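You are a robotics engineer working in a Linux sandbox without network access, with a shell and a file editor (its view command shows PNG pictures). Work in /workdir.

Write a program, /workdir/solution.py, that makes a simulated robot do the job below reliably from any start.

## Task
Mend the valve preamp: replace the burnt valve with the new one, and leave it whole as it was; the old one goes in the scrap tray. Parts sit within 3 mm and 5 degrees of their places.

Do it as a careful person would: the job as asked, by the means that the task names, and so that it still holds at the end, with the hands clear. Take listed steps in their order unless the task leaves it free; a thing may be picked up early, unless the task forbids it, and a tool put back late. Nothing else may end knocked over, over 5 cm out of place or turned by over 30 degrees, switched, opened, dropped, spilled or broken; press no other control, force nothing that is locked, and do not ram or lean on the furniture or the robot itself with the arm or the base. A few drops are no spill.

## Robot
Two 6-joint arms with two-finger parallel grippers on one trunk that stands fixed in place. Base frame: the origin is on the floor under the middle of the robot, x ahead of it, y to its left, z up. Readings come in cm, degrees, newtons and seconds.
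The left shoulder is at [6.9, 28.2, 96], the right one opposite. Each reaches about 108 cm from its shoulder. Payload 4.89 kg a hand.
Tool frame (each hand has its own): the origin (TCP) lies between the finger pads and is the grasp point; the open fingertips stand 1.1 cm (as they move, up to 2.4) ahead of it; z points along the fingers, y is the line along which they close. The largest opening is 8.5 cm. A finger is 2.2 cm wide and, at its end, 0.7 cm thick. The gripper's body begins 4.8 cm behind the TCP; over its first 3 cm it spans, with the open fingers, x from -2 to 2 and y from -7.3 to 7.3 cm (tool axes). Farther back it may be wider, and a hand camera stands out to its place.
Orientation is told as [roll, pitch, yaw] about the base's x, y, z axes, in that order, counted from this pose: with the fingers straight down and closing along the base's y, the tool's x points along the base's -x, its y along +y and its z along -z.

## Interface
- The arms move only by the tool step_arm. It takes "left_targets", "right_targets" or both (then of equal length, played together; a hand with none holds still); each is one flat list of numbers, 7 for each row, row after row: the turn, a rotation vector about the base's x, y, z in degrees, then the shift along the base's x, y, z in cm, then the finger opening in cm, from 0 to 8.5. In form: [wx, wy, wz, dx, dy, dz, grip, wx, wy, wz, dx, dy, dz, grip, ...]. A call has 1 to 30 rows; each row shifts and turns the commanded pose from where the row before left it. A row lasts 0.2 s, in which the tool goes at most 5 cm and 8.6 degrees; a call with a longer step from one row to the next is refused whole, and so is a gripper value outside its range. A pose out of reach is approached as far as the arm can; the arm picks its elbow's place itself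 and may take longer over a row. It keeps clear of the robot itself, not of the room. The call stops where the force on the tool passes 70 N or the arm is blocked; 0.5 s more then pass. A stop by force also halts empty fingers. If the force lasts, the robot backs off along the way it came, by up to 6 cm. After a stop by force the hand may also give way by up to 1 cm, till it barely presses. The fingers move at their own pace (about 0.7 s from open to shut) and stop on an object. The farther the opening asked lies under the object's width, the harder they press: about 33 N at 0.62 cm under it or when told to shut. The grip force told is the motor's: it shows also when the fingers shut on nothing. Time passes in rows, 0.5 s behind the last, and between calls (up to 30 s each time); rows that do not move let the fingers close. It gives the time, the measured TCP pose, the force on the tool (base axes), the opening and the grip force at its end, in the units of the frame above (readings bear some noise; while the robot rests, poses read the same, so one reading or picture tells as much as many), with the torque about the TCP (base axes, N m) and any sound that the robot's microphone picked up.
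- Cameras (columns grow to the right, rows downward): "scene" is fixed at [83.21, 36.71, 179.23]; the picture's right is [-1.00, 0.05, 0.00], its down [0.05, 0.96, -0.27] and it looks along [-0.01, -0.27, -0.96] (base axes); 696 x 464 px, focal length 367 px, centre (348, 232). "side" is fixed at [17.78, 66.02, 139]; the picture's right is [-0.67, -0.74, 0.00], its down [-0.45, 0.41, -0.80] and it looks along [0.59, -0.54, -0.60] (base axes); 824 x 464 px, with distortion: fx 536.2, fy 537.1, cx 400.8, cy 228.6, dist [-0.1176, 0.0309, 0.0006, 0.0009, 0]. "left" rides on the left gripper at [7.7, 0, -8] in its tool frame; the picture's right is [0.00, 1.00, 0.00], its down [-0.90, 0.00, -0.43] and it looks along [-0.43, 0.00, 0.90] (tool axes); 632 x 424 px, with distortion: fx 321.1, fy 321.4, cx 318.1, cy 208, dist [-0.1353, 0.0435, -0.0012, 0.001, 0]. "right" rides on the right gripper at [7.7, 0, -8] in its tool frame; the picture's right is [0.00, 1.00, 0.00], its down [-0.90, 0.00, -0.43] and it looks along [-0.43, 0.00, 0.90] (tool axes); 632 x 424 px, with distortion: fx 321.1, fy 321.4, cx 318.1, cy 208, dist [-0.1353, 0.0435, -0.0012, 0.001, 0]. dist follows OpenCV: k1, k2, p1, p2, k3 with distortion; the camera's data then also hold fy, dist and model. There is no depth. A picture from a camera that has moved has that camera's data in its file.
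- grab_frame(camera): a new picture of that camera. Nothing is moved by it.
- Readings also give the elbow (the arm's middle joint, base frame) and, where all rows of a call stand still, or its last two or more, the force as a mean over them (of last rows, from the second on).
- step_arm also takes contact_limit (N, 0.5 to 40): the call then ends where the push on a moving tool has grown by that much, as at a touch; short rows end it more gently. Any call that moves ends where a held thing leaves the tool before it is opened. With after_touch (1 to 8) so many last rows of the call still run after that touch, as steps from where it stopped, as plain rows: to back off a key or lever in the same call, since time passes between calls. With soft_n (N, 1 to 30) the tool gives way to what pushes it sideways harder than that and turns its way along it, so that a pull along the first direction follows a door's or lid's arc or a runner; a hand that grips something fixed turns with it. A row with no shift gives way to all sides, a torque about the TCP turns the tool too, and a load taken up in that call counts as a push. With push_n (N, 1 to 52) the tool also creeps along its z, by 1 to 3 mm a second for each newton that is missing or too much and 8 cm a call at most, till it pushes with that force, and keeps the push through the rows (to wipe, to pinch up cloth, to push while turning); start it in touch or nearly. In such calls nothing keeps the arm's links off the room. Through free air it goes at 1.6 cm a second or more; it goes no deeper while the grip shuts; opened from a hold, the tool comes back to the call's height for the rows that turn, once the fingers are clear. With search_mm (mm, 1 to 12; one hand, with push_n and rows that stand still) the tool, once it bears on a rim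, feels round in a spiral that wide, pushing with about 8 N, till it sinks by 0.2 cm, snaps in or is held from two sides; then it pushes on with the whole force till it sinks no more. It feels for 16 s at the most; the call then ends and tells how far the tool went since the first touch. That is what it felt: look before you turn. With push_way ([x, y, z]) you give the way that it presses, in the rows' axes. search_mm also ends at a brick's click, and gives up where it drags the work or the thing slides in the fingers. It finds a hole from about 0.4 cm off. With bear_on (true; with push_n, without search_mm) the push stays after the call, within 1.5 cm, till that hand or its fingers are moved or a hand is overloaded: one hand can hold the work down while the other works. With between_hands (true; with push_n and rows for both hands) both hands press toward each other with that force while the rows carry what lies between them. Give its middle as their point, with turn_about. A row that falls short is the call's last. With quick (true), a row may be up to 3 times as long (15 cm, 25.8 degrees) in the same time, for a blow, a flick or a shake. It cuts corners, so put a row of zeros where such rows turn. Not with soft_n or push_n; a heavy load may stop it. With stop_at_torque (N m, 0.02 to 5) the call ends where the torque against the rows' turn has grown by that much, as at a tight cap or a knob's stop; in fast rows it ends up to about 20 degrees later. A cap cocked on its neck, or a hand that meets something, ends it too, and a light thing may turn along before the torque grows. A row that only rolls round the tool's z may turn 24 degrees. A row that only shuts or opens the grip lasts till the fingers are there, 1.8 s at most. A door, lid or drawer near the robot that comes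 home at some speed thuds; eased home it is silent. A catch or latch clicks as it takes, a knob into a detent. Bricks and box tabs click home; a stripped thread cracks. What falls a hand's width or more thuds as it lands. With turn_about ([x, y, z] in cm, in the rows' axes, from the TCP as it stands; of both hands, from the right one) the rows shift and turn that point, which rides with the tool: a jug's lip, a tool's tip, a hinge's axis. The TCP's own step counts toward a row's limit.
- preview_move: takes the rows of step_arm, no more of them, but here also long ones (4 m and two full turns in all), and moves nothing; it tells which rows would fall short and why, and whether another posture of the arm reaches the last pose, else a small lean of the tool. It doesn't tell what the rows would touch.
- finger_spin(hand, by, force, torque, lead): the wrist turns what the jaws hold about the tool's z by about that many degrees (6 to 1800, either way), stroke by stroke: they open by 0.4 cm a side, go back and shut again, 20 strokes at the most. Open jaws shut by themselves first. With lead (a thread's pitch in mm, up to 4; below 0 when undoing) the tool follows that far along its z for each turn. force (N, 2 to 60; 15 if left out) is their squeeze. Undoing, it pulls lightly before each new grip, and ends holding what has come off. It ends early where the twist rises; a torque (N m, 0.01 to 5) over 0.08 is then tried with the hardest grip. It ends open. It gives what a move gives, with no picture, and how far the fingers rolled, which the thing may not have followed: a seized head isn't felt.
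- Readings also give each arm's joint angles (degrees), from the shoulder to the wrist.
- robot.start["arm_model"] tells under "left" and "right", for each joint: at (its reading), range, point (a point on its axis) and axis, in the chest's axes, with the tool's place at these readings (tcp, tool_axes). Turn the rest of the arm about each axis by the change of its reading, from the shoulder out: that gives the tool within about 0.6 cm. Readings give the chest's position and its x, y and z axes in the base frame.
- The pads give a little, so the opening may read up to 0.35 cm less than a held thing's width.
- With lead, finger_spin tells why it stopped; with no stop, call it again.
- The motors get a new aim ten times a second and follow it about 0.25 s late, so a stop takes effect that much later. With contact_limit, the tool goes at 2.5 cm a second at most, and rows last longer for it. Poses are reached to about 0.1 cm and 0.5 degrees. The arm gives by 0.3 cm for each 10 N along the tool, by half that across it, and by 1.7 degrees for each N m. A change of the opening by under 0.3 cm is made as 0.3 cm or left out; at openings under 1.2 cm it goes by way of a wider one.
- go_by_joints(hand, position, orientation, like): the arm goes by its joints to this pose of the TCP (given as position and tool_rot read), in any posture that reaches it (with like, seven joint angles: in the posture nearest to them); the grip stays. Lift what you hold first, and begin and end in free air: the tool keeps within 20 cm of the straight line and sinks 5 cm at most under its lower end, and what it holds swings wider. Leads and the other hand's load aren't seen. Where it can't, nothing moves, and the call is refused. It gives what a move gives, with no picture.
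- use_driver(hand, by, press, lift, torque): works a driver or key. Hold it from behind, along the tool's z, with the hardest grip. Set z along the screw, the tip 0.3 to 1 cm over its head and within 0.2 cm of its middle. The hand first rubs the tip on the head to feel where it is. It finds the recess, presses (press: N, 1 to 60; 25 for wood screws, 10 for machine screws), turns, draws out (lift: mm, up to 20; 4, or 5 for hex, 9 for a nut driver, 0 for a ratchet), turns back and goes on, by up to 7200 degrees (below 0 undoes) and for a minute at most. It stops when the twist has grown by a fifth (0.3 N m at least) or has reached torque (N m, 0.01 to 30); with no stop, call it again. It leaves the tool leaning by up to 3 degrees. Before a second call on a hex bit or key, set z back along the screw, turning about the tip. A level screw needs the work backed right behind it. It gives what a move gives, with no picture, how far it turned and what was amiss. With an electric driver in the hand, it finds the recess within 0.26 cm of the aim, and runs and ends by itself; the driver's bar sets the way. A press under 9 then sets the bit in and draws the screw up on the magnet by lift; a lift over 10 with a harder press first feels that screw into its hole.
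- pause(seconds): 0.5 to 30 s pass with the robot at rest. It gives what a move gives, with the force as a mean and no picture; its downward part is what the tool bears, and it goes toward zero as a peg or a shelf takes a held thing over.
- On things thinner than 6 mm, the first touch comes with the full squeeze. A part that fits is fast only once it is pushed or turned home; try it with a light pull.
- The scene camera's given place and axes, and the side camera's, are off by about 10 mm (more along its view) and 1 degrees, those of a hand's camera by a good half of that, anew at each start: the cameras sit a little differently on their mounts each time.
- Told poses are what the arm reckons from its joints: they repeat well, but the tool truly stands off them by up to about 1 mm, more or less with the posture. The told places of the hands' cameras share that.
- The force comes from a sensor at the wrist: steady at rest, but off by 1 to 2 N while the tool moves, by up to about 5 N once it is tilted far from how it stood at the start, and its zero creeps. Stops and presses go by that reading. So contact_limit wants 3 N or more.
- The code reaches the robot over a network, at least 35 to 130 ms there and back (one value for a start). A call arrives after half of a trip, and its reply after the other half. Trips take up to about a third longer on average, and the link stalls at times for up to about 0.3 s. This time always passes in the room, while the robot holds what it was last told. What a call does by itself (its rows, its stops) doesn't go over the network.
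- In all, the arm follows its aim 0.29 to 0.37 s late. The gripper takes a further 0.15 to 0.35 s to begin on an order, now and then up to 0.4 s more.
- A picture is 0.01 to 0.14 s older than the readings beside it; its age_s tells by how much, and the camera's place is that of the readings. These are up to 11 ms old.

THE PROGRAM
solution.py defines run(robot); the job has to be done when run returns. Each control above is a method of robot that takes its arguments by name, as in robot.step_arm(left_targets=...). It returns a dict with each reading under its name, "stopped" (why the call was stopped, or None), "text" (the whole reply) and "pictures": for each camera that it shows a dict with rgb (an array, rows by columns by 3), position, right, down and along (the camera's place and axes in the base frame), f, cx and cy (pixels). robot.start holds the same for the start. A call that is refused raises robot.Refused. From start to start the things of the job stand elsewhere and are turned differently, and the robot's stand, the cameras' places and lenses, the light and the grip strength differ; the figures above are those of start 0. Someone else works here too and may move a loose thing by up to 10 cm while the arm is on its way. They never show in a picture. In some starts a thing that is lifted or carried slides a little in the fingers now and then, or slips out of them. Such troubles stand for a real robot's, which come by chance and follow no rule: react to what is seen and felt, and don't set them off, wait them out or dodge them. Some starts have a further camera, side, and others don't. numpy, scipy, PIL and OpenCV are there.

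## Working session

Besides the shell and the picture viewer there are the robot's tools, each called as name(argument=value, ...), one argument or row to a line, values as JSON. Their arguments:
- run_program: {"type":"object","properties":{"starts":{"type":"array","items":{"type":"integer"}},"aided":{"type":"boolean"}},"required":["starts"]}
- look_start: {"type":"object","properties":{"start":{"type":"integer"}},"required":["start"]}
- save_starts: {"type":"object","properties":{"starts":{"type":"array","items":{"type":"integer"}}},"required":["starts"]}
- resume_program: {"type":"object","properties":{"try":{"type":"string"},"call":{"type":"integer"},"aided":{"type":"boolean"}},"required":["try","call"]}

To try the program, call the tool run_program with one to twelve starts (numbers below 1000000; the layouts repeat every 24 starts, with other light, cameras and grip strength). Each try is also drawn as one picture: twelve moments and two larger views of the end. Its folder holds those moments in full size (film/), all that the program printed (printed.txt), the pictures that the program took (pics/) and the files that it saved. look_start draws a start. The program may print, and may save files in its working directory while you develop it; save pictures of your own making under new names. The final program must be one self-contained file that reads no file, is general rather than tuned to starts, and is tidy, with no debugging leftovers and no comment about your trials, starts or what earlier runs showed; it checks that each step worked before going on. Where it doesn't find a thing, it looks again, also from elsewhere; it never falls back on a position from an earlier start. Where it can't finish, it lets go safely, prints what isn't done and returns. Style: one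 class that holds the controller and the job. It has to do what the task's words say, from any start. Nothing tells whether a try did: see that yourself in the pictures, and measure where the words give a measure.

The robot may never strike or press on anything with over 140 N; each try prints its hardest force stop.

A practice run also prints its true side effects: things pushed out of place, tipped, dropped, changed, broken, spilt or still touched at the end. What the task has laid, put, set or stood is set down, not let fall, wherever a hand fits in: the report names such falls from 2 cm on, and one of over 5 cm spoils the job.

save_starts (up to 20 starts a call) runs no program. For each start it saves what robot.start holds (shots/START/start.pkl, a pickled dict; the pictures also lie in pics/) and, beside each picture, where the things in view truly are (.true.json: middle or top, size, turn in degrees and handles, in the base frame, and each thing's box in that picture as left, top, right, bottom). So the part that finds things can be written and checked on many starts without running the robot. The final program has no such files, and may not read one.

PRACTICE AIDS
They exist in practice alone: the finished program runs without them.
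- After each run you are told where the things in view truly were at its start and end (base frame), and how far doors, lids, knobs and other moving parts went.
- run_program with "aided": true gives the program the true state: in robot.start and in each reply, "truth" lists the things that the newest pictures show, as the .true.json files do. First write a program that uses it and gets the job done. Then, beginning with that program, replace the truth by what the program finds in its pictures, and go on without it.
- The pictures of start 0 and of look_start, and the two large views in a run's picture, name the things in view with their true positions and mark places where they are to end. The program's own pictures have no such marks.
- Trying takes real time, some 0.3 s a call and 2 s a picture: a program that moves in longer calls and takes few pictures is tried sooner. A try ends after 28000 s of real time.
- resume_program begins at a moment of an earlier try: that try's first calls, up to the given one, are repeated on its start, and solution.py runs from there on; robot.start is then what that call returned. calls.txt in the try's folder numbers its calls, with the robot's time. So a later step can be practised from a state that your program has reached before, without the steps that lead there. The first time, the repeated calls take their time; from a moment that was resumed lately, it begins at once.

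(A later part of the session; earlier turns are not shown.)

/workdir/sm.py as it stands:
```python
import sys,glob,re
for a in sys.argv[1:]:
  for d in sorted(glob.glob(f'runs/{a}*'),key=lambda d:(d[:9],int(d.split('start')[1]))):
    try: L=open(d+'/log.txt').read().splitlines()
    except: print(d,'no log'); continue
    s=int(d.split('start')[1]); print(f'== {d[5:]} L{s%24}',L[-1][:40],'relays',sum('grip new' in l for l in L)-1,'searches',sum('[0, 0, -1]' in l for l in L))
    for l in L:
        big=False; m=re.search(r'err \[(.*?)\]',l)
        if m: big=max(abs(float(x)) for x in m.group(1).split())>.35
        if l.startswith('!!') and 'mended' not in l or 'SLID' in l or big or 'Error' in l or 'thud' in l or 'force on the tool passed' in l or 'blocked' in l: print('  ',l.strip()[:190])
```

run_program(
  starts=[50,64,70,54,55,56,57,58,59,60,61,62],
  aided=true,
)

```text
start 50: the program ran to its end; ended at 492 s after 257 calls; force stops 0; side effects: none; picture: runs/020_start50/film.png
truly, at the start (base frame, cm): clear valve middle [82.0, 13.8, 79.0], turned -90.0 degrees; clear valve middle [82.0, 9.0, 79.0], turned -90.0 degrees; new valve middle [93.2, -13.2, 72.0], turned -61.0 degrees; valve shield middle [82.0, 13.8, 79.1], turned -90.0 degrees; valve shield middle [82.0, 9.0, 79.1], turned -90.0 degrees; valve shield middle [82.0, 4.2, 79.1], turned -90.0 degrees; valve cage middle [82.0, 9.0, 79.7], turned -90.0 degrees; burnt valve middle [82.0, 4.2, 79.0], turned -90.0 degrees; scrap tray top [77.0, -12.5, 71.4], turned -90.0 degrees; leaflet middle [83.3, 41.3, 80.4], turned -75.0 degrees; scrap tray middle [77.0, -12.5, 72.3], turned -90.0 degrees; valve preamp middle [85.0, 9.0, 75.9], turned -90.0 degrees
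truly, at the end (base frame, cm): clear valve middle [82.0, 13.8, 79.0], turned -90.0 degrees; clear valve middle [82.0, 9.0, 79.0], turned -90.0 degrees; new valve middle [82.0, 4.2, 79.0], turned -54.0 degrees; valve shield middle [82.0, 13.8, 79.1], turned -90.0 degrees; valve shield middle [82.0, 9.0, 79.1], turned -90.0 degrees; valve shield middle [82.0, 4.2, 79.1], turned -91.0 degrees; valve cage middle [82.0, 9.0, 79.7], turned -90.0 degrees; burnt valve middle [76.9, -12.5, 72.4], turned -15.0 degrees; scrap tray top [77.0, -12.5, 71.4], turned -90.0 degrees; leaflet middle [83.3, 41.3, 80.4], turned -75.0 degrees
truly, parts that move: test button slides from 0 (shut) to 2 (open) mm: -0 at the start, -0 to -0 on the way, -0 at the end; low c piano key turns from 0 (shut) to 4 (open) degrees: -0 at the start, -0 to -0 on the way, -0 at the end; ctrl key slides from 0 (shut) to 2 (open) mm: -0 at the start, -0 to -0 on the way, -0 at the end
The preamp is mended.

start 64: the program ran to its end; ended at 497 s after 255 calls; force stops 0; side effects: none; picture: runs/020_start64/film.png
truly, at the start (base frame, cm): clear valve middle [87.0, 23.8, 79.0], turned -90.0 degrees; clear valve middle [87.0, 19.0, 79.0], turned -90.0 degrees; new valve middle [96.5, 2.2, 72.0], turned -9.0 degrees; valve shield middle [87.0, 23.8, 79.1], turned -90.0 degrees; valve shield middle [87.0, 19.0, 79.1], turned -90.0 degrees; valve shield middle [87.0, 14.2, 79.1], turned -90.0 degrees; valve cage middle [87.0, 19.0, 79.7], turned -90.0 degrees; burnt valve middle [87.0, 14.2, 79.0], turned -90.0 degrees; scrap tray top [82.0, -2.5, 71.4], turned -90.0 degrees; scrap tray middle [82.0, -2.5, 72.3], turned -90.0 degrees; leaflet middle [86.8, 53.6, 80.4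], turned -71.0 degrees
truly, at the end (base frame, cm): clear valve middle [87.0, 23.8, 79.0], turned -90.0 degrees; clear valve middle [87.0, 19.0, 79.0], turned -90.0 degrees; new valve middle [87.0, 14.2, 79.0], turned -137.0 degrees; valve shield middle [87.0, 23.8, 79.1], turned -90.0 degrees; valve shield middle [87.0, 19.0, 79.1], turned -90.0 degrees; valve shield middle [87.0, 14.2, 79.1], turned -83.0 degrees; valve cage middle [87.0, 19.0, 79.7], turned -90.0 degrees; burnt valve middle [81.9, -2.5, 72.4], turned -30.0 degrees; scrap tray top [82.0, -2.5, 71.4], turned -90.0 degrees
truly, parts that move: test button slides from 0 (shut) to 2 (open) mm: -0 at the start, -0 to -0 on the way, -0 at the end
The preamp is mended.

start 70: the program ran to its end; ended at 501 s after 252 calls; force stops 0; side effects: none; picture: runs/020_start70/film.png
truly, at the start (base frame, cm): new valve middle [86.1, -7.7, 72.0], turned 178.0 degrees; valve shield middle [82.0, 18.8, 79.1], turned -90.0 degrees; valve shield middle [82.0, 14.0, 79.1], turned -90.0 degrees; valve shield middle [82.0, 9.2, 79.1], turned -90.0 degrees; valve cage middle [82.0, 14.0, 79.7], turned -90.0 degrees; scrap tray top [77.0, -7.5, 71.4], turned -90.0 degrees; scrap tray middle [77.0, -7.5, 72.3], turned -90.0 degrees
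truly, at the end (base frame, cm): clear valve middle [82.0, 18.8, 79.0], turned -90.0 degrees; clear valve middle [82.0, 14.0, 79.0], turned -90.0 degrees; new valve middle [82.0, 9.2, 79.0], turned -147.0 degrees; valve shield middle [82.0, 18.8, 79.1], turned -90.0 degrees; valve shield middle [82.0, 14.0, 79.1], turned -90.0 degrees; valve shield middle [82.0, 9.2, 79.1], turned -91.0 degrees; valve cage middle [82.0, 14.0, 79.7], turned -90.0 degrees; burnt valve middle [77.0, -7.7, 72.4], turned -15.0 degrees; scrap tray top [77.0, -7.5, 71.4], turned -90.0 degrees; leaflet middle [81.3, 48.6, 80.4], turned -70.0 degrees
truly, parts that move: test button slides from 0 (shut) to 2 (open) mm: -0 at the start, -0 to -0 on the way, -0 at the end; ctrl key slides from 0 (shut) to 2 (open) mm: -0 at the start, -0 to -0 on the way, -0 at the end; shift key slides from 0 (shut) to 2 (open) mm: -0 at the start, -0 to -0 on the way, -0 at the end
The preamp is mended.

start 54: the program ran to its end; ended at 484 s after 251 calls; force stops 0; side effects: none; picture: runs/020_start54/film.png
truly, at the start (base frame, cm): clear valve middle [77.0, 8.8, 79.0], turned -90.0 degrees; clear valve middle [77.0, 4.0, 79.0], turned -90.0 degrees; new valve middle [78.0, -26.3, 72.0], turned -148.0 degrees; valve shield middle [77.0, 8.8, 79.1], turned -90.0 degrees; valve shield middle [77.0, 4.0, 79.1], turned -90.0 degrees; valve shield middle [77.0, -0.8, 79.1], turned -90.0 degrees; valve cage middle [77.0, 4.0, 79.7], turned -90.0 degrees; burnt valve middle [77.0, -0.8, 79.0], turned -90.0 degrees; scrap tray top [70.9, -21.2, 71.4], turned -95.0 degrees; scrap tray middle [70.9, -21.2, 72.3], turned -95.0 degrees; leaflet middle [77.8, 39.8, 80.4], turned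 -71.0 degrees; valve preamp middle [80.0, 4.0, 75.9], turned -90.0 degrees; valve holder middle [83.5, -15.5, 71.7], turned -90.0 degrees
truly, at the end (base frame, cm): clear valve middle [77.0, 8.8, 79.0], turned -90.0 degrees; clear valve middle [77.0, 4.0, 79.0], turned -90.0 degrees; new valve middle [77.0, -0.8, 79.0], turned 178.0 degrees; valve shield middle [77.0, 8.8, 79.1], turned -90.0 degrees; valve shield middle [77.0, 4.0, 79.1], turned -90.0 degrees; valve shield middle [77.0, -0.8, 79.1], turned -84.0 degrees; valve cage middle [77.0, 4.0, 79.7], turned -90.0 degrees; burnt valve middle [70.9, -21.1, 72.4], turned -35.0 degrees; scrap tray top [70.9, -21.2, 71.4], turned -95.0 degrees; leaflet middle [77.8, 39.8, 80.4], turned -71.0 degrees
truly, parts that move: test button slides from 0 (shut) to 2 (open) mm: -0 at the start, -0 to -0 on the way, -0 at the end; ctrl key slides from 0 (shut) to 2 (open) mm: -0 at the start, -0 to -0 on the way, -0 at the end
The preamp is mended.

start 55: the program ran to its end; ended at 510 s after 237 calls; force stops 0; side effects: none; picture: runs/020_start55/film.png
truly, at the start (base frame, cm): clear valve middle [77.0, 13.8, 79.0], turned -90.0 degrees; clear valve middle [77.0, 9.0, 79.0], turned -90.0 degrees; new valve middle [91.2, -8.0, 72.0], turned 107.0 degrees; valve shield middle [77.0, 13.8, 79.1], turned -90.0 degrees; valve shield middle [77.0, 9.0, 79.1], turned -90.0 degrees; valve shield middle [77.0, 4.2, 79.1], turned -90.0 degrees; valve cage middle [77.0, 9.0, 79.7], turned -90.0 degrees; scrap tray top [72.0, -12.5, 71.4], turned -90.0 degrees; leaflet middle [76.8, 45.0, 80.4], turned -70.0 degrees; scrap tray middle [72.0, -12.5, 72.3], turned -90.0 degrees
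truly, at the end (base frame, cm): clear valve middle [77.0, 13.8, 79.0], turned -90.0 degrees; clear valve middle [77.0, 9.0, 79.0], turned -90.0 degrees; new valve middle [77.0, 4.2, 79.0], turned -159.0 degrees; valve shield middle [77.0, 13.8, 79.1], turned -90.0 degrees; valve shield middle [77.0, 9.0, 79.1], turned -90.0 degrees; valve shield middle [77.0, 4.2, 79.1], turned -84.0 degrees; valve cage middle [77.0, 9.0, 79.7], turned -90.0 degrees; burnt valve middle [71.3, -12.2, 72.5], turned -15.0 degrees; scrap tray top [72.0, -12.5, 71.4], turned -90.0 degrees; leaflet middle [76.8, 45.0, 80.4], turned -70.0 degrees
truly, parts that move: test button slides from 0 (shut) to 2 (open) mm: -0 at the start, -0 to -0 on the way, -0 at the end
The preamp is mended.

start 56: the program ran to its end; ended at 476 s after 251 calls; force stops 0; side effects: none; picture: runs/020_start56/film.png
truly, at the start (base frame, cm): clear valve middle [87.0, 18.8, 79.0], turned -90.0 degrees; clear valve middle [87.0, 14.0, 79.0], turned -90.0 degrees; new valve middle [87.3, -13.1, 72.0], turned -142.0 degrees; valve shield middle [87.0, 18.8, 79.1], turned -90.0 degrees; valve shield middle [87.0, 14.0, 79.1], turned -90.0 degrees; valve shield middle [87.0, 9.2, 79.1], turned -90.0 degrees; valve cage middle [87.0, 14.0, 79.7], turned -90.0 degrees; burnt valve middle [87.0, 9.2, 79.0], turned -90.0 degrees; scrap tray top [80.4, -7.7, 71.4], turned -94.0 degrees; leaflet middle [86.9, 48.9, 80.4], turned -69.0 degrees; valve preamp middle [90.0, 14.0, 75.9], turned -90.0 degrees
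truly, at the end (base frame, cm): clear valve middle [87.0, 18.8, 79.0], turned -90.0 degrees; clear valve middle [87.0, 14.0, 79.0], turned -90.0 degrees; new valve middle [87.0, 9.2, 79.0], turned -110.0 degrees; valve shield middle [87.0, 18.8, 79.1], turned -90.0 degrees; valve shield middle [87.0, 14.0, 79.1], turned -90.0 degrees; valve shield middle [87.0, 9.2, 79.1], turned -84.0 degrees; valve cage middle [87.0, 14.0, 79.7], turned -90.0 degrees; burnt valve middle [80.4, -7.7, 72.4], turned -4.0 degrees; scrap tray top [80.4, -7.7, 71.4], turned -94.0 degrees
truly, parts that move: test button slides from 0 (shut) to 2 (open) mm: -0 at the start, -0 to -0 on the way, -0 at the end; ctrl key slides from 0 (shut) to 2 (open) mm: -0 at the start, -0 to -0 on the way, -0 at the end; low c piano key turns from 0 (shut) to 4 (open) degrees: -0 at the start, -0 to -0 on the way, -0 at the end; fn key slides from 0 (shut) to 2 (open) mm: -0 at the start, -0 to -0 on the way, -0 at the end
The preamp is mended.

start 57: the program ran to its end; ended at 480 s after 255 calls; force stops 0; side effects: none; picture: runs/020_start57/film.png
truly, at the start (base frame, cm): clear valve middle [82.0, 8.8, 79.0], turned -90.0 degrees; clear valve middle [82.0, 4.0, 79.0], turned -90.0 degrees; new valve middle [95.0, -11.6, 72.4], turned 37.0 degrees; valve shield middle [82.0, 8.8, 79.1], turned -90.0 degrees; valve shield middle [82.0, 4.0, 79.1], turned -90.0 degrees; valve shield middle [82.0, -0.8, 79.1], turned -90.0 degrees; valve cage middle [82.0, 4.0, 79.7], turned -90.0 degrees; burnt valve middle [82.0, -0.8, 79.0], turned -90.0 degrees; scrap tray top [77.0, -17.5, 71.4], turned -90.0 degrees; leaflet middle [81.2, 38.4, 80.4], turned -70.0 degrees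; valve preamp middle [85.0, 4.0, 75.9], turned -90.0 degrees; plain spare plug middle [100.7, 27.3, 71.4], turned -96.0 degrees
truly, at the end (base frame, cm): clear valve middle [82.0, 8.8, 79.0], turned -90.0 degrees; clear valve middle [82.0, 4.0, 79.0], turned -90.0 degrees; new valve middle [82.0, -0.8, 79.0], turned -130.0 degrees; valve shield middle [82.0, 8.8, 79.1], turned -90.0 degrees; valve shield middle [82.0, 4.0, 79.1], turned -90.0 degrees; valve shield middle [82.0, -0.8, 79.1], turned -82.0 degrees; valve cage middle [82.0, 4.0, 79.7], turned -90.0 degrees; burnt valve middle [77.0, -17.4, 72.4], turned -14.0 degrees; scrap tray top [77.0, -17.5, 71.4], turned -90.0 degrees; leaflet middle [81.2, 38.4, 80.4], turned -70.0 degrees
truly, parts that move: test button slides from 0 (shut) to 2 (open) mm: -0 at the start, -0 to -0 on the way, -0 at the end; ctrl key slides from 0 (shut) to 2 (open) mm: -0 at the start, -0 to -0 on the way, -0 at the end; shift key slides from 0 (shut) to 2 (open) mm: -0 at the start, -0 to -0 on the way, -0 at the end
new valve: it has moved
The preamp is mended.

start 58: the program ran to its end; ended at 933 s after 494 calls; force stops 0; side effects: none; picture: runs/020_start58/film.png
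truly, at the start (base frame, cm): clear valve middle [87.0, 8.8, 79.0], turned -90.0 degrees; clear valve middle [87.0, 4.0, 79.0], turned -90.0 degrees; new valve middle [95.8, -24.9, 72.0], turned -53.0 degrees; valve shield middle [87.0, 8.8, 79.1], turned -90.0 degrees; valve shield middle [87.0, 4.0, 79.1], turned -90.0 degrees; valve shield middle [87.0, -0.8, 79.1], turned -90.0 degrees; valve cage middle [87.0, 4.0, 79.7], turned -90.0 degrees; burnt valve middle [87.0, -0.8, 79.0], turned -90.0 degrees; scrap tray top [82.0, -17.5, 71.4], turned -90.0 degrees
truly, at the end (base frame, cm): clear valve middle [87.0, 8.8, 79.0], turned -90.0 degrees; clear valve middle [87.0, 4.0, 79.0], turned -90.0 degrees; new valve middle [87.0, -0.8, 79.0], turned -107.0 degrees; valve shield middle [87.0, 8.8, 79.1], turned -90.0 degrees; valve shield middle [87.0, 4.0, 79.1], turned -90.0 degrees; valve shield middle [87.0, -0.8, 79.1], turned -128.0 degrees; valve cage middle [87.0, 4.0, 79.7], turned -90.0 degrees; burnt valve middle [82.1, -17.4, 72.4], turned -15.0 degrees; scrap tray top [82.0, -17.5, 71.4], turned -90.0 degrees
truly, parts that move: test button slides from 0 (shut) to 2 (open) mm: -0 at the start, -0 to -0 on the way, -0 at the end; ctrl key slides from 0 (shut) to 2 (open) mm: -0 at the start, -0 to -0 on the way, -0 at the end; shift key slides from 0 (shut) to 2 (open) mm: -0 at the start, -0 to -0 on the way, -0 at the end; fn key slides from 0 (shut) to 2 (open) mm: -0 at the start, -0 to -0 on the way, -0 at the end
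cage: it met something before it was down
cage: it met something before it was down
shield: it does not snap home
cage: it does not find its way in
cage: it met something before it was down
cage: it met something before it was down
cage: it has moved
cage: it does not snap home
The preamp is mended.

start 59: the program ran to its end; ended at 694 s after 330 calls; force stops 0; side effects: none; picture: runs/020_start59/film.png
truly, at the start (base frame, cm): clear valve middle [87.0, 18.8, 79.0], turned -90.0 degrees; clear valve middle [87.0, 14.0, 79.0], turned -90.0 degrees; new valve middle [91.7, -10.9, 72.0], turned 74.0 degrees; valve shield middle [87.0, 18.8, 79.1], turned -90.0 degrees; valve shield middle [87.0, 14.0, 79.1], turned -90.0 degrees; valve shield middle [87.0, 9.2, 79.1], turned -90.0 degrees; valve cage middle [87.0, 14.0, 79.7], turned -90.0 degrees; burnt valve middle [87.0, 9.2, 79.0], turned -90.0 degrees; scrap tray top [82.0, -7.5, 71.4], turned -90.0 degrees; scrap tray middle [82.0, -7.5, 72.3], turned -90.0 degrees
truly, at the end (base frame, cm): clear valve middle [87.0, 18.8, 79.0], turned -90.0 degrees; clear valve middle [87.0, 14.0, 79.0], turned -90.0 degrees; new valve middle [87.0, 9.2, 79.0], turned -109.0 degrees; valve shield middle [87.0, 18.8, 79.1], turned -90.0 degrees; valve shield middle [87.0, 14.0, 79.1], turned -90.0 degrees; valve shield middle [87.2, 9.3, 80.0], turned -94.0 degrees; valve cage middle [77.3, 15.4, 74.9], turned -90.0 degrees; burnt valve middle [81.9, -7.3, 72.4], turned -150.0 degrees; scrap tray top [82.0, -7.5, 71.4], turned -90.0 degrees
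truly, parts that move: test button slides from 0 (shut) to 2 (open) mm: -0 at the start, -0 to -0 on the way, -0 at the end; ctrl key slides from 0 (shut) to 2 (open) mm: -0 at the start, -0 to -0 on the way, -0 at the end; fn key slides from 0 (shut) to 2 (open) mm: -0 at the start, -0 to -0 on the way, -0 at the end; low c piano key turns from 0 (shut) to 4 (open) degrees: -0 at the start, -0 to -0 on the way, -0 at the end; low d piano key turns from 0 (shut) to 4 (open) degrees: -0 at the start, -0 to -0 on the way, -0 at the end; low c sharp piano key turns from 0 (shut) to 4 (open) degrees: -0 at the start, -0 to -0 on the way, -0 at the end; shift key slides from 0 (shut) to 2 (open) mm: -0 at the start, -0 to -0 on the way, -0 at the end
shield: it does not snap home
shield: no hand can get at it
shield: the shield is not where it was
shield: no hand can get at it
shield: the shield is not where it was
shield: the fingers did not get round it
Stopped, because the shield could not be moved to its place. Not done: put the shield back; put the cage back.

start 60: the program ran to its end; ended at 216 s after 96 calls; force stops 0; side effects: none; picture: runs/020_start60/film.png
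truly, at the start (base frame, cm): new valve middle [79.3, 8.5, 72.0], turned -108.0 degrees; valve shield middle [87.0, 8.8, 79.1], turned -90.0 degrees; valve shield middle [87.0, 4.0, 79.1], turned -90.0 degrees; valve shield middle [87.0, -0.8, 79.1], turned -90.0 degrees; valve cage middle [87.0, 4.0, 79.7], turned -90.0 degrees; scrap tray top [82.0, -17.5, 71.4], turned -90.0 degrees; leaflet middle [86.2, 40.7, 80.4], turned -69.0 degrees; scrap tray middle [82.0, -17.5, 72.3], turned -90.0 degrees
truly, at the end (base frame, cm): clear valve middle [87.0, 8.8, 79.0], turned -90.0 degrees; clear valve middle [87.0, 4.0, 79.0], turned -90.0 degrees; new valve middle [79.3, 8.5, 72.0], turned -108.0 degrees; valve shield middle [87.0, 8.8, 79.1], turned -90.0 degrees; valve shield middle [87.0, 4.0, 79.1], turned -90.0 degrees; valve shield middle [87.0, -0.8, 79.1], turned -90.0 degrees; valve cage middle [77.8, 26.4, 74.9], turned 105.0 degrees; scrap tray top [82.0, -17.5, 71.4], turned -90.0 degrees
truly, parts that move: test button slides from 0 (shut) to 2 (open) mm: -0 at the start, -0 to -0 on the way, -0 at the end; ctrl key slides from 0 (shut) to 2 (open) mm: -0 at the start, -0 to -0 on the way, -0 at the end
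cage: it met something before it was down
cage: it met something before it was down
cage: it cannot be brought there as it is held
cage: it cannot be brought there as it is held
cage: it cannot be brought there as it is held
cage: it cannot be brought there as it is held
Stopped, because the cage could not be moved to its place. Not done: take off the cage; find the burnt valve; take off its shield; put the burnt valve in the scrap tray; plug in the new valve; put the shield back; put the cage back.

start 61: the program ran to its end; ended at 501 s after 249 calls; force stops 0; side effects: none; picture: runs/020_start61/film.png
truly, at the start (base frame, cm): clear valve middle [77.0, 23.8, 79.0], turned -90.0 degrees; clear valve middle [77.0, 19.0, 79.0], turned -90.0 degrees; new valve middle [70.1, 10.1, 72.0], turned -19.0 degrees; valve shield middle [77.0, 23.8, 79.1], turned -90.0 degrees; valve shield middle [77.0, 19.0, 79.1], turned -90.0 degrees; valve shield middle [77.0, 14.2, 79.1], turned -90.0 degrees; valve cage middle [77.0, 19.0, 79.7], turned -90.0 degrees; burnt valve middle [77.0, 14.2, 79.0], turned -90.0 degrees; scrap tray top [72.0, -2.5, 71.4], turned -90.0 degrees; scrap tray middle [72.0, -2.5, 72.3], turned -90.0 degrees; leaflet middle [81.7, 51.9, 80.4], turned -90.0 degrees; valve holder middle [83.5, -0.5, 71.7], turned -90.0 degrees
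truly, at the end (base frame, cm): clear valve middle [77.0, 23.8, 79.0], turned -90.0 degrees; clear valve middle [77.0, 19.0, 79.0], turned -90.0 degrees; new valve middle [77.0, 14.2, 79.0], turned -106.0 degrees; valve shield middle [77.0, 23.8, 79.1], turned -90.0 degrees; valve shield middle [77.0, 19.0, 79.1], turned -90.0 degrees; valve shield middle [77.0, 14.2, 79.1], turned -84.0 degrees; valve cage middle [77.0, 19.0, 79.7], turned -90.0 degrees; burnt valve middle [72.0, -2.4, 72.4], turned -15.0 degrees; scrap tray top [72.0, -2.5, 71.4], turned -90.0 degrees; leaflet middle [81.7, 51.9, 80.4], turned -90.0 degrees
truly, parts that move: test button slides from 0 (shut) to 2 (open) mm: -0 at the start, -0 to -0 on the way, -0 at the end
The preamp is mended.

start 62: the program ran to its end; ended at 616 s after 300 calls; force stops 0; side effects: none; picture: runs/020_start62/film.png
truly, at the start (base frame, cm): clear valve middle [82.0, 13.8, 79.0], turned -90.0 degrees; clear valve middle [82.0, 9.0, 79.0], turned -90.0 degrees; new valve middle [91.7, -16.7, 72.1], turned -123.0 degrees; valve shield middle [82.0, 13.8, 79.1], turned -90.0 degrees; valve shield middle [82.0, 9.0, 79.1], turned -90.0 degrees; valve shield middle [82.0, 4.2, 79.1], turned -90.0 degrees; valve cage middle [82.0, 9.0, 79.7], turned -90.0 degrees; burnt valve middle [82.0, 4.2, 79.0], turned -90.0 degrees; scrap tray top [77.0, -12.5, 71.4], turned -90.0 degrees
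truly, at the end (base frame, cm): clear valve middle [82.0, 13.8, 79.0], turned -90.0 degrees; clear valve middle [82.0, 9.0, 79.0], turned -90.0 degrees; new valve middle [82.0, 4.2, 79.0], turned -81.0 degrees; valve shield middle [82.0, 13.8, 79.1], turned -90.0 degrees; valve shield middle [82.0, 9.0, 79.1], turned -90.0 degrees; valve shield middle [81.9, 4.3, 80.0], turned -88.0 degrees; valve cage middle [72.1, 10.4, 74.9], turned -90.0 degrees; burnt valve middle [77.1, -12.5, 72.4], turned -15.0 degrees; scrap tray top [77.0, -12.5, 71.4], turned -90.0 degrees; leaflet middle [81.0, 43.2, 80.4], turned -68.0 degrees
truly, parts that move: test button slides from 0 (shut) to 2 (open) mm: -0 at the start, -0 to -0 on the way, -0 at the end; ctrl key slides from 0 (shut) to 2 (open) mm: -0 at the start, -0 to -0 on the way, -0 at the end; shift key slides from 0 (shut) to 2 (open) mm: -0 at the start, -0 to -0 on the way, -0 at the end
shield: it does not snap home
shield: no hand can get at it
shield: it has moved
shield: the shield is not where it was
shield: no hand can get at it
shield: no hand can get at it
Stopped, because the shield could not be moved to its place. Not done: put the shield back; put the cage back.
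```

```bash
cd /workdir && python3 sm.py 020
```

```text
== 020_start50 L2 end t 492.4 calls 257 relays 2 searches 1
   hold cage v37 0.11 0.46 0.46 SLID [ 0.   -0.11  3.1 ] 0 err [-0.02 -0.09 -0.08] tilt 0/0
== 020_start54 L6 end t 484.3 calls 251 relays 2 searches 0
== 020_start55 L7 end t 510.1 calls 237 relays 1 searches 2
   hold new valve v29 0.45 0.44 0.46  err [0.38 0.21 0.11] tilt 0/1
   hold cage v33 0.22 0.19 0.23  err [-0.03  0.41 -0.01] tilt 0/1
== 020_start56 L8 end t 475.7 calls 251 relays 2 searches 1
== 020_start57 L9 end t 480.2 calls 255 relays 2 searches 1
   measure new valve v16 0.39 True [ 94.85 -11.64  72.79] err [-0.15 -0.04  0.39] tilt 104/103
   confirm new valve v28 0.43 [-0.02  0.03  0.  ] err [-0.16 -0.01  0.39] tilt 104/103
   confirm new valve v30 0.49 [-0.48  0.94  0.  ] err [-0.36  0.67  0.07] tilt 90/90
   !! new valve: it has moved
== 020_start58 L10 end t 933.3 calls 494 relays 2 searches 5
   hold cage v19 0.2 0.13 0.52 SLID [-0.    1.37 -0.71] 24 err [ 0.03 -0.72  0.11] tilt 23/1
   hold cage v20 0.54 0.39 0.58  err [ 0.04 -0.63  0.42] tilt 0/24
   !! cage: it met something before it was down
   hold cage v21 0.2 0.2 0.41 SLID [-0.    2.21 -0.54] 15 err [ 0.1  -1.54 -3.53] tilt 15/24
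   hold cage v22 0.48 0.26 0.52  err [-0.01 -2.45 -2.97] tilt 1/39
   !! cage: it met something before it was down
   hold cage v23 0.22 0.22 0.55 SLID [-0.    1.29 -0.2 ] 9 err [-0.02  2.83 -4.76] tilt 9/39
   hold cage v24 0.57 0.58 0.59  err [ 0.01  3.67 -4.31] tilt 0/49
   confirm cage v25 0.54 [0.06 1.49 0.  ] err [ 0.04  0.5  -0.05] tilt 0/0
   !! shield: it does not snap home
   measure shield v43 0.23 False [80.9  -0.78 72.4 ] err [-6.2  -0.18 -7.6 ] tilt 90/1
   measure shield v45 0.19 True [81.41 -0.74 72.93] err [-5.69 -0.14 -7.07] tilt 96/1
   measure shield v47 0.33 False [85.66 -0.93 77.2 ] err [-1.44 -0.33 -2.8 ] tilt 90/1
   hold cage v57 0.16 0.31 0.46 SLID [-0.    1.26 -0.65] 24 err [ 0.02 -0.59  0.72] tilt 24/1
   hold cage v58 0.46 0.36 0.54  err [ 0.05 -0.24  0.92] tilt 0/24
   !! cage: it does not find its way in
   hold cage v59 0.45 0.45 0.55  err [ 0.04 -0.38  0.97] tilt 0/20
   !! cage: it met something before it was down
   hold cage v60 0.15 0.21 0.55 SLID [ 0.    1.   -1.58] 12 err [ 0.1  -0.52 -1.63] tilt 12/20
   hold cage v61 0.49 0.56 0.64  err [ 0.06  0.93 -1.17] tilt 0/32
   !! cage: it met something before it was down
   hold cage v62 0.19 0.2 0.46 SLID [ 0.    2.13 -0.52] 12 err [ 0.04 -1.51 -4.4 ] tilt 12/32
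   hold cage v63 0.32 0.43 0.62 SLID [-0.    1.01  0.64] 3 err [-0.02  2.55 -4.68] tilt 3/45
   hold cage v64 0.62 0.63 0.61  err [ 0.06  2.79 -4.6 ] tilt 0/48
   confirm cage v65 0.46 [-0.07  1.41  0.  ] err [ 0.01 -0.59 -0.05] tilt 0/0
   !! cage: it has moved
   hold cage v68 0.17 0.27 0.46 SLID [-0.    1.28 -0.66] 24 err [ 0.07 -0.6   0.74] tilt 24/0
   hold cage v69 0.46 0.36 0.54  err [ 0.06 -0.23  0.91] tilt 0/24
   !! cage: it does not snap home
   hold cage v76 0.17 0.34 0.35 SLID [-0.    0.1   1.08] 0 err [ 0.04 -0.17 -0.  ] tilt 0/1
== 020_start59 L11 end t 694.4 calls 330 relays 2 searches 1
   hold shield v34 0.24 0.13 0.24  err [ 0.05  0.08 -0.55] tilt 0/0
   !! shield: it does not snap home
   measure shield v38 0.53 True [96.19 -4.21 71.97] err [  8.99 -13.51  -8.03] tilt 86/1
   !! shield: no hand can get at it
   measure shield v43 0.39 True [94.88  7.12 77.91] err [ 7.68 -2.18 -2.09] tilt 78/1
   confirm shield v45 0.26 None err [ 7.68 -2.18 -2.09] tilt 78/1
   !! shield: the shield is not where it was
   measure shield v49 0.53 False [95.87 -4.28 72.52] err [  8.67 -13.58  -7.48] tilt 90/1
   !! shield: no hand can get at it
   measure shield v54 0.37 True [100.66  -1.85  72.21] err [ 13.46 -11.15  -7.79] tilt 97/1
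   confirm shield v56 0.08 None err [ 13.46 -11.15  -7.79] tilt 97/1
   !! shield: the shield is not where it was
   measure shield v60 0.54 False [93.61 -3.76 72.52] err [  6.41 -13.06  -7.48] tilt 90/1
   confirm shield v62 0.61 [-0.02 -0.23  0.  ] err [  6.39 -13.29  -7.48] tilt 90/1
   !! shield: the fingers did not get round it
   !! Stopped, because the shield could not be moved to its place. Not done: put the shield back; put the cage back.
== 020_start60 L12 end t 215.5 calls 96 relays -1 searches 0
   hold cage v19 0.19 0.11 0.4 SLID [ 0.    1.42 -0.23] 21 err [ 0.84 -0.14 -0.27] tilt 21/0
   hold cage v20 0.55 0.56 0.63  err [-0.17  0.74  0.09] tilt 0/21
   !! cage: it met something before it was down
   hold cage v21 0.12 0.14 0.52 SLID [-0.    1.43  0.23] 15 err [-0.22  0.78 -3.66] tilt 15/21
   hold cage v22 0.64 0.24 0.67  err [-0.42  1.68 -3.28] tilt 0/36
   !! cage: it met something before it was down
   !! cage: it cannot be brought there as it is held
   !! cage: it cannot be brought there as it is held
   !! cage: it cannot be brought there as it is held
   !! cage: it cannot be brought there as it is held
   !! Stopped, because the cage could not be moved to its place. Not done: take off the cage; find the burnt valve; take off its shield; put the burnt valve in the scrap tray; plug in the new v
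== 020_start61 L13 end t 501.4 calls 249 relays 2 searches 1
== 020_start62 L14 end t 615.5 calls 300 relays 2 searches 1
   !! shield: it does not snap home
   measure shield v39 0.40 True [77.93 -8.7  72.94] err [ -3.97 -13.    -7.06] tilt 99/1
   !! shield: no hand can get at it
   measure shield v44 0.56 False [81.17  1.47 77.24] err [-0.73 -2.83 -2.76] tilt 90/1
   confirm shield v46 0.31 [-1.33  0.29  0.  ] err [-2.07 -2.54 -2.76] tilt 90/1
   !! shield: it has moved
   confirm shield v47 0.27 None err [-2.07 -2.54 -2.76] tilt 90/1
   !! shield: the shield is not where it was
   measure shield v51 0.39 True [ 86.91 -11.23  72.5 ] err [  5.01 -15.53  -7.5 ] tilt 76/1
   !! shield: no hand can get at it
   measure shield v56 0.54 False [ 86.84 -11.09  72.44] err [  4.94 -15.39  -7.56] tilt 90/1
   !! shield: no hand can get at it
   !! Stopped, because the shield could not be moved to its place. Not done: put the shield back; put the cage back.
== 020_start64 L16 end t 496.7 calls 255 relays 2 searches 1
== 020_start70 L22 end t 501.2 calls 252 relays 2 searches 1
   confirm new valve v31 0.61 [ 0.14 -0.15  0.  ] err [ 0.36 -0.02  0.11] tilt 90/90
```

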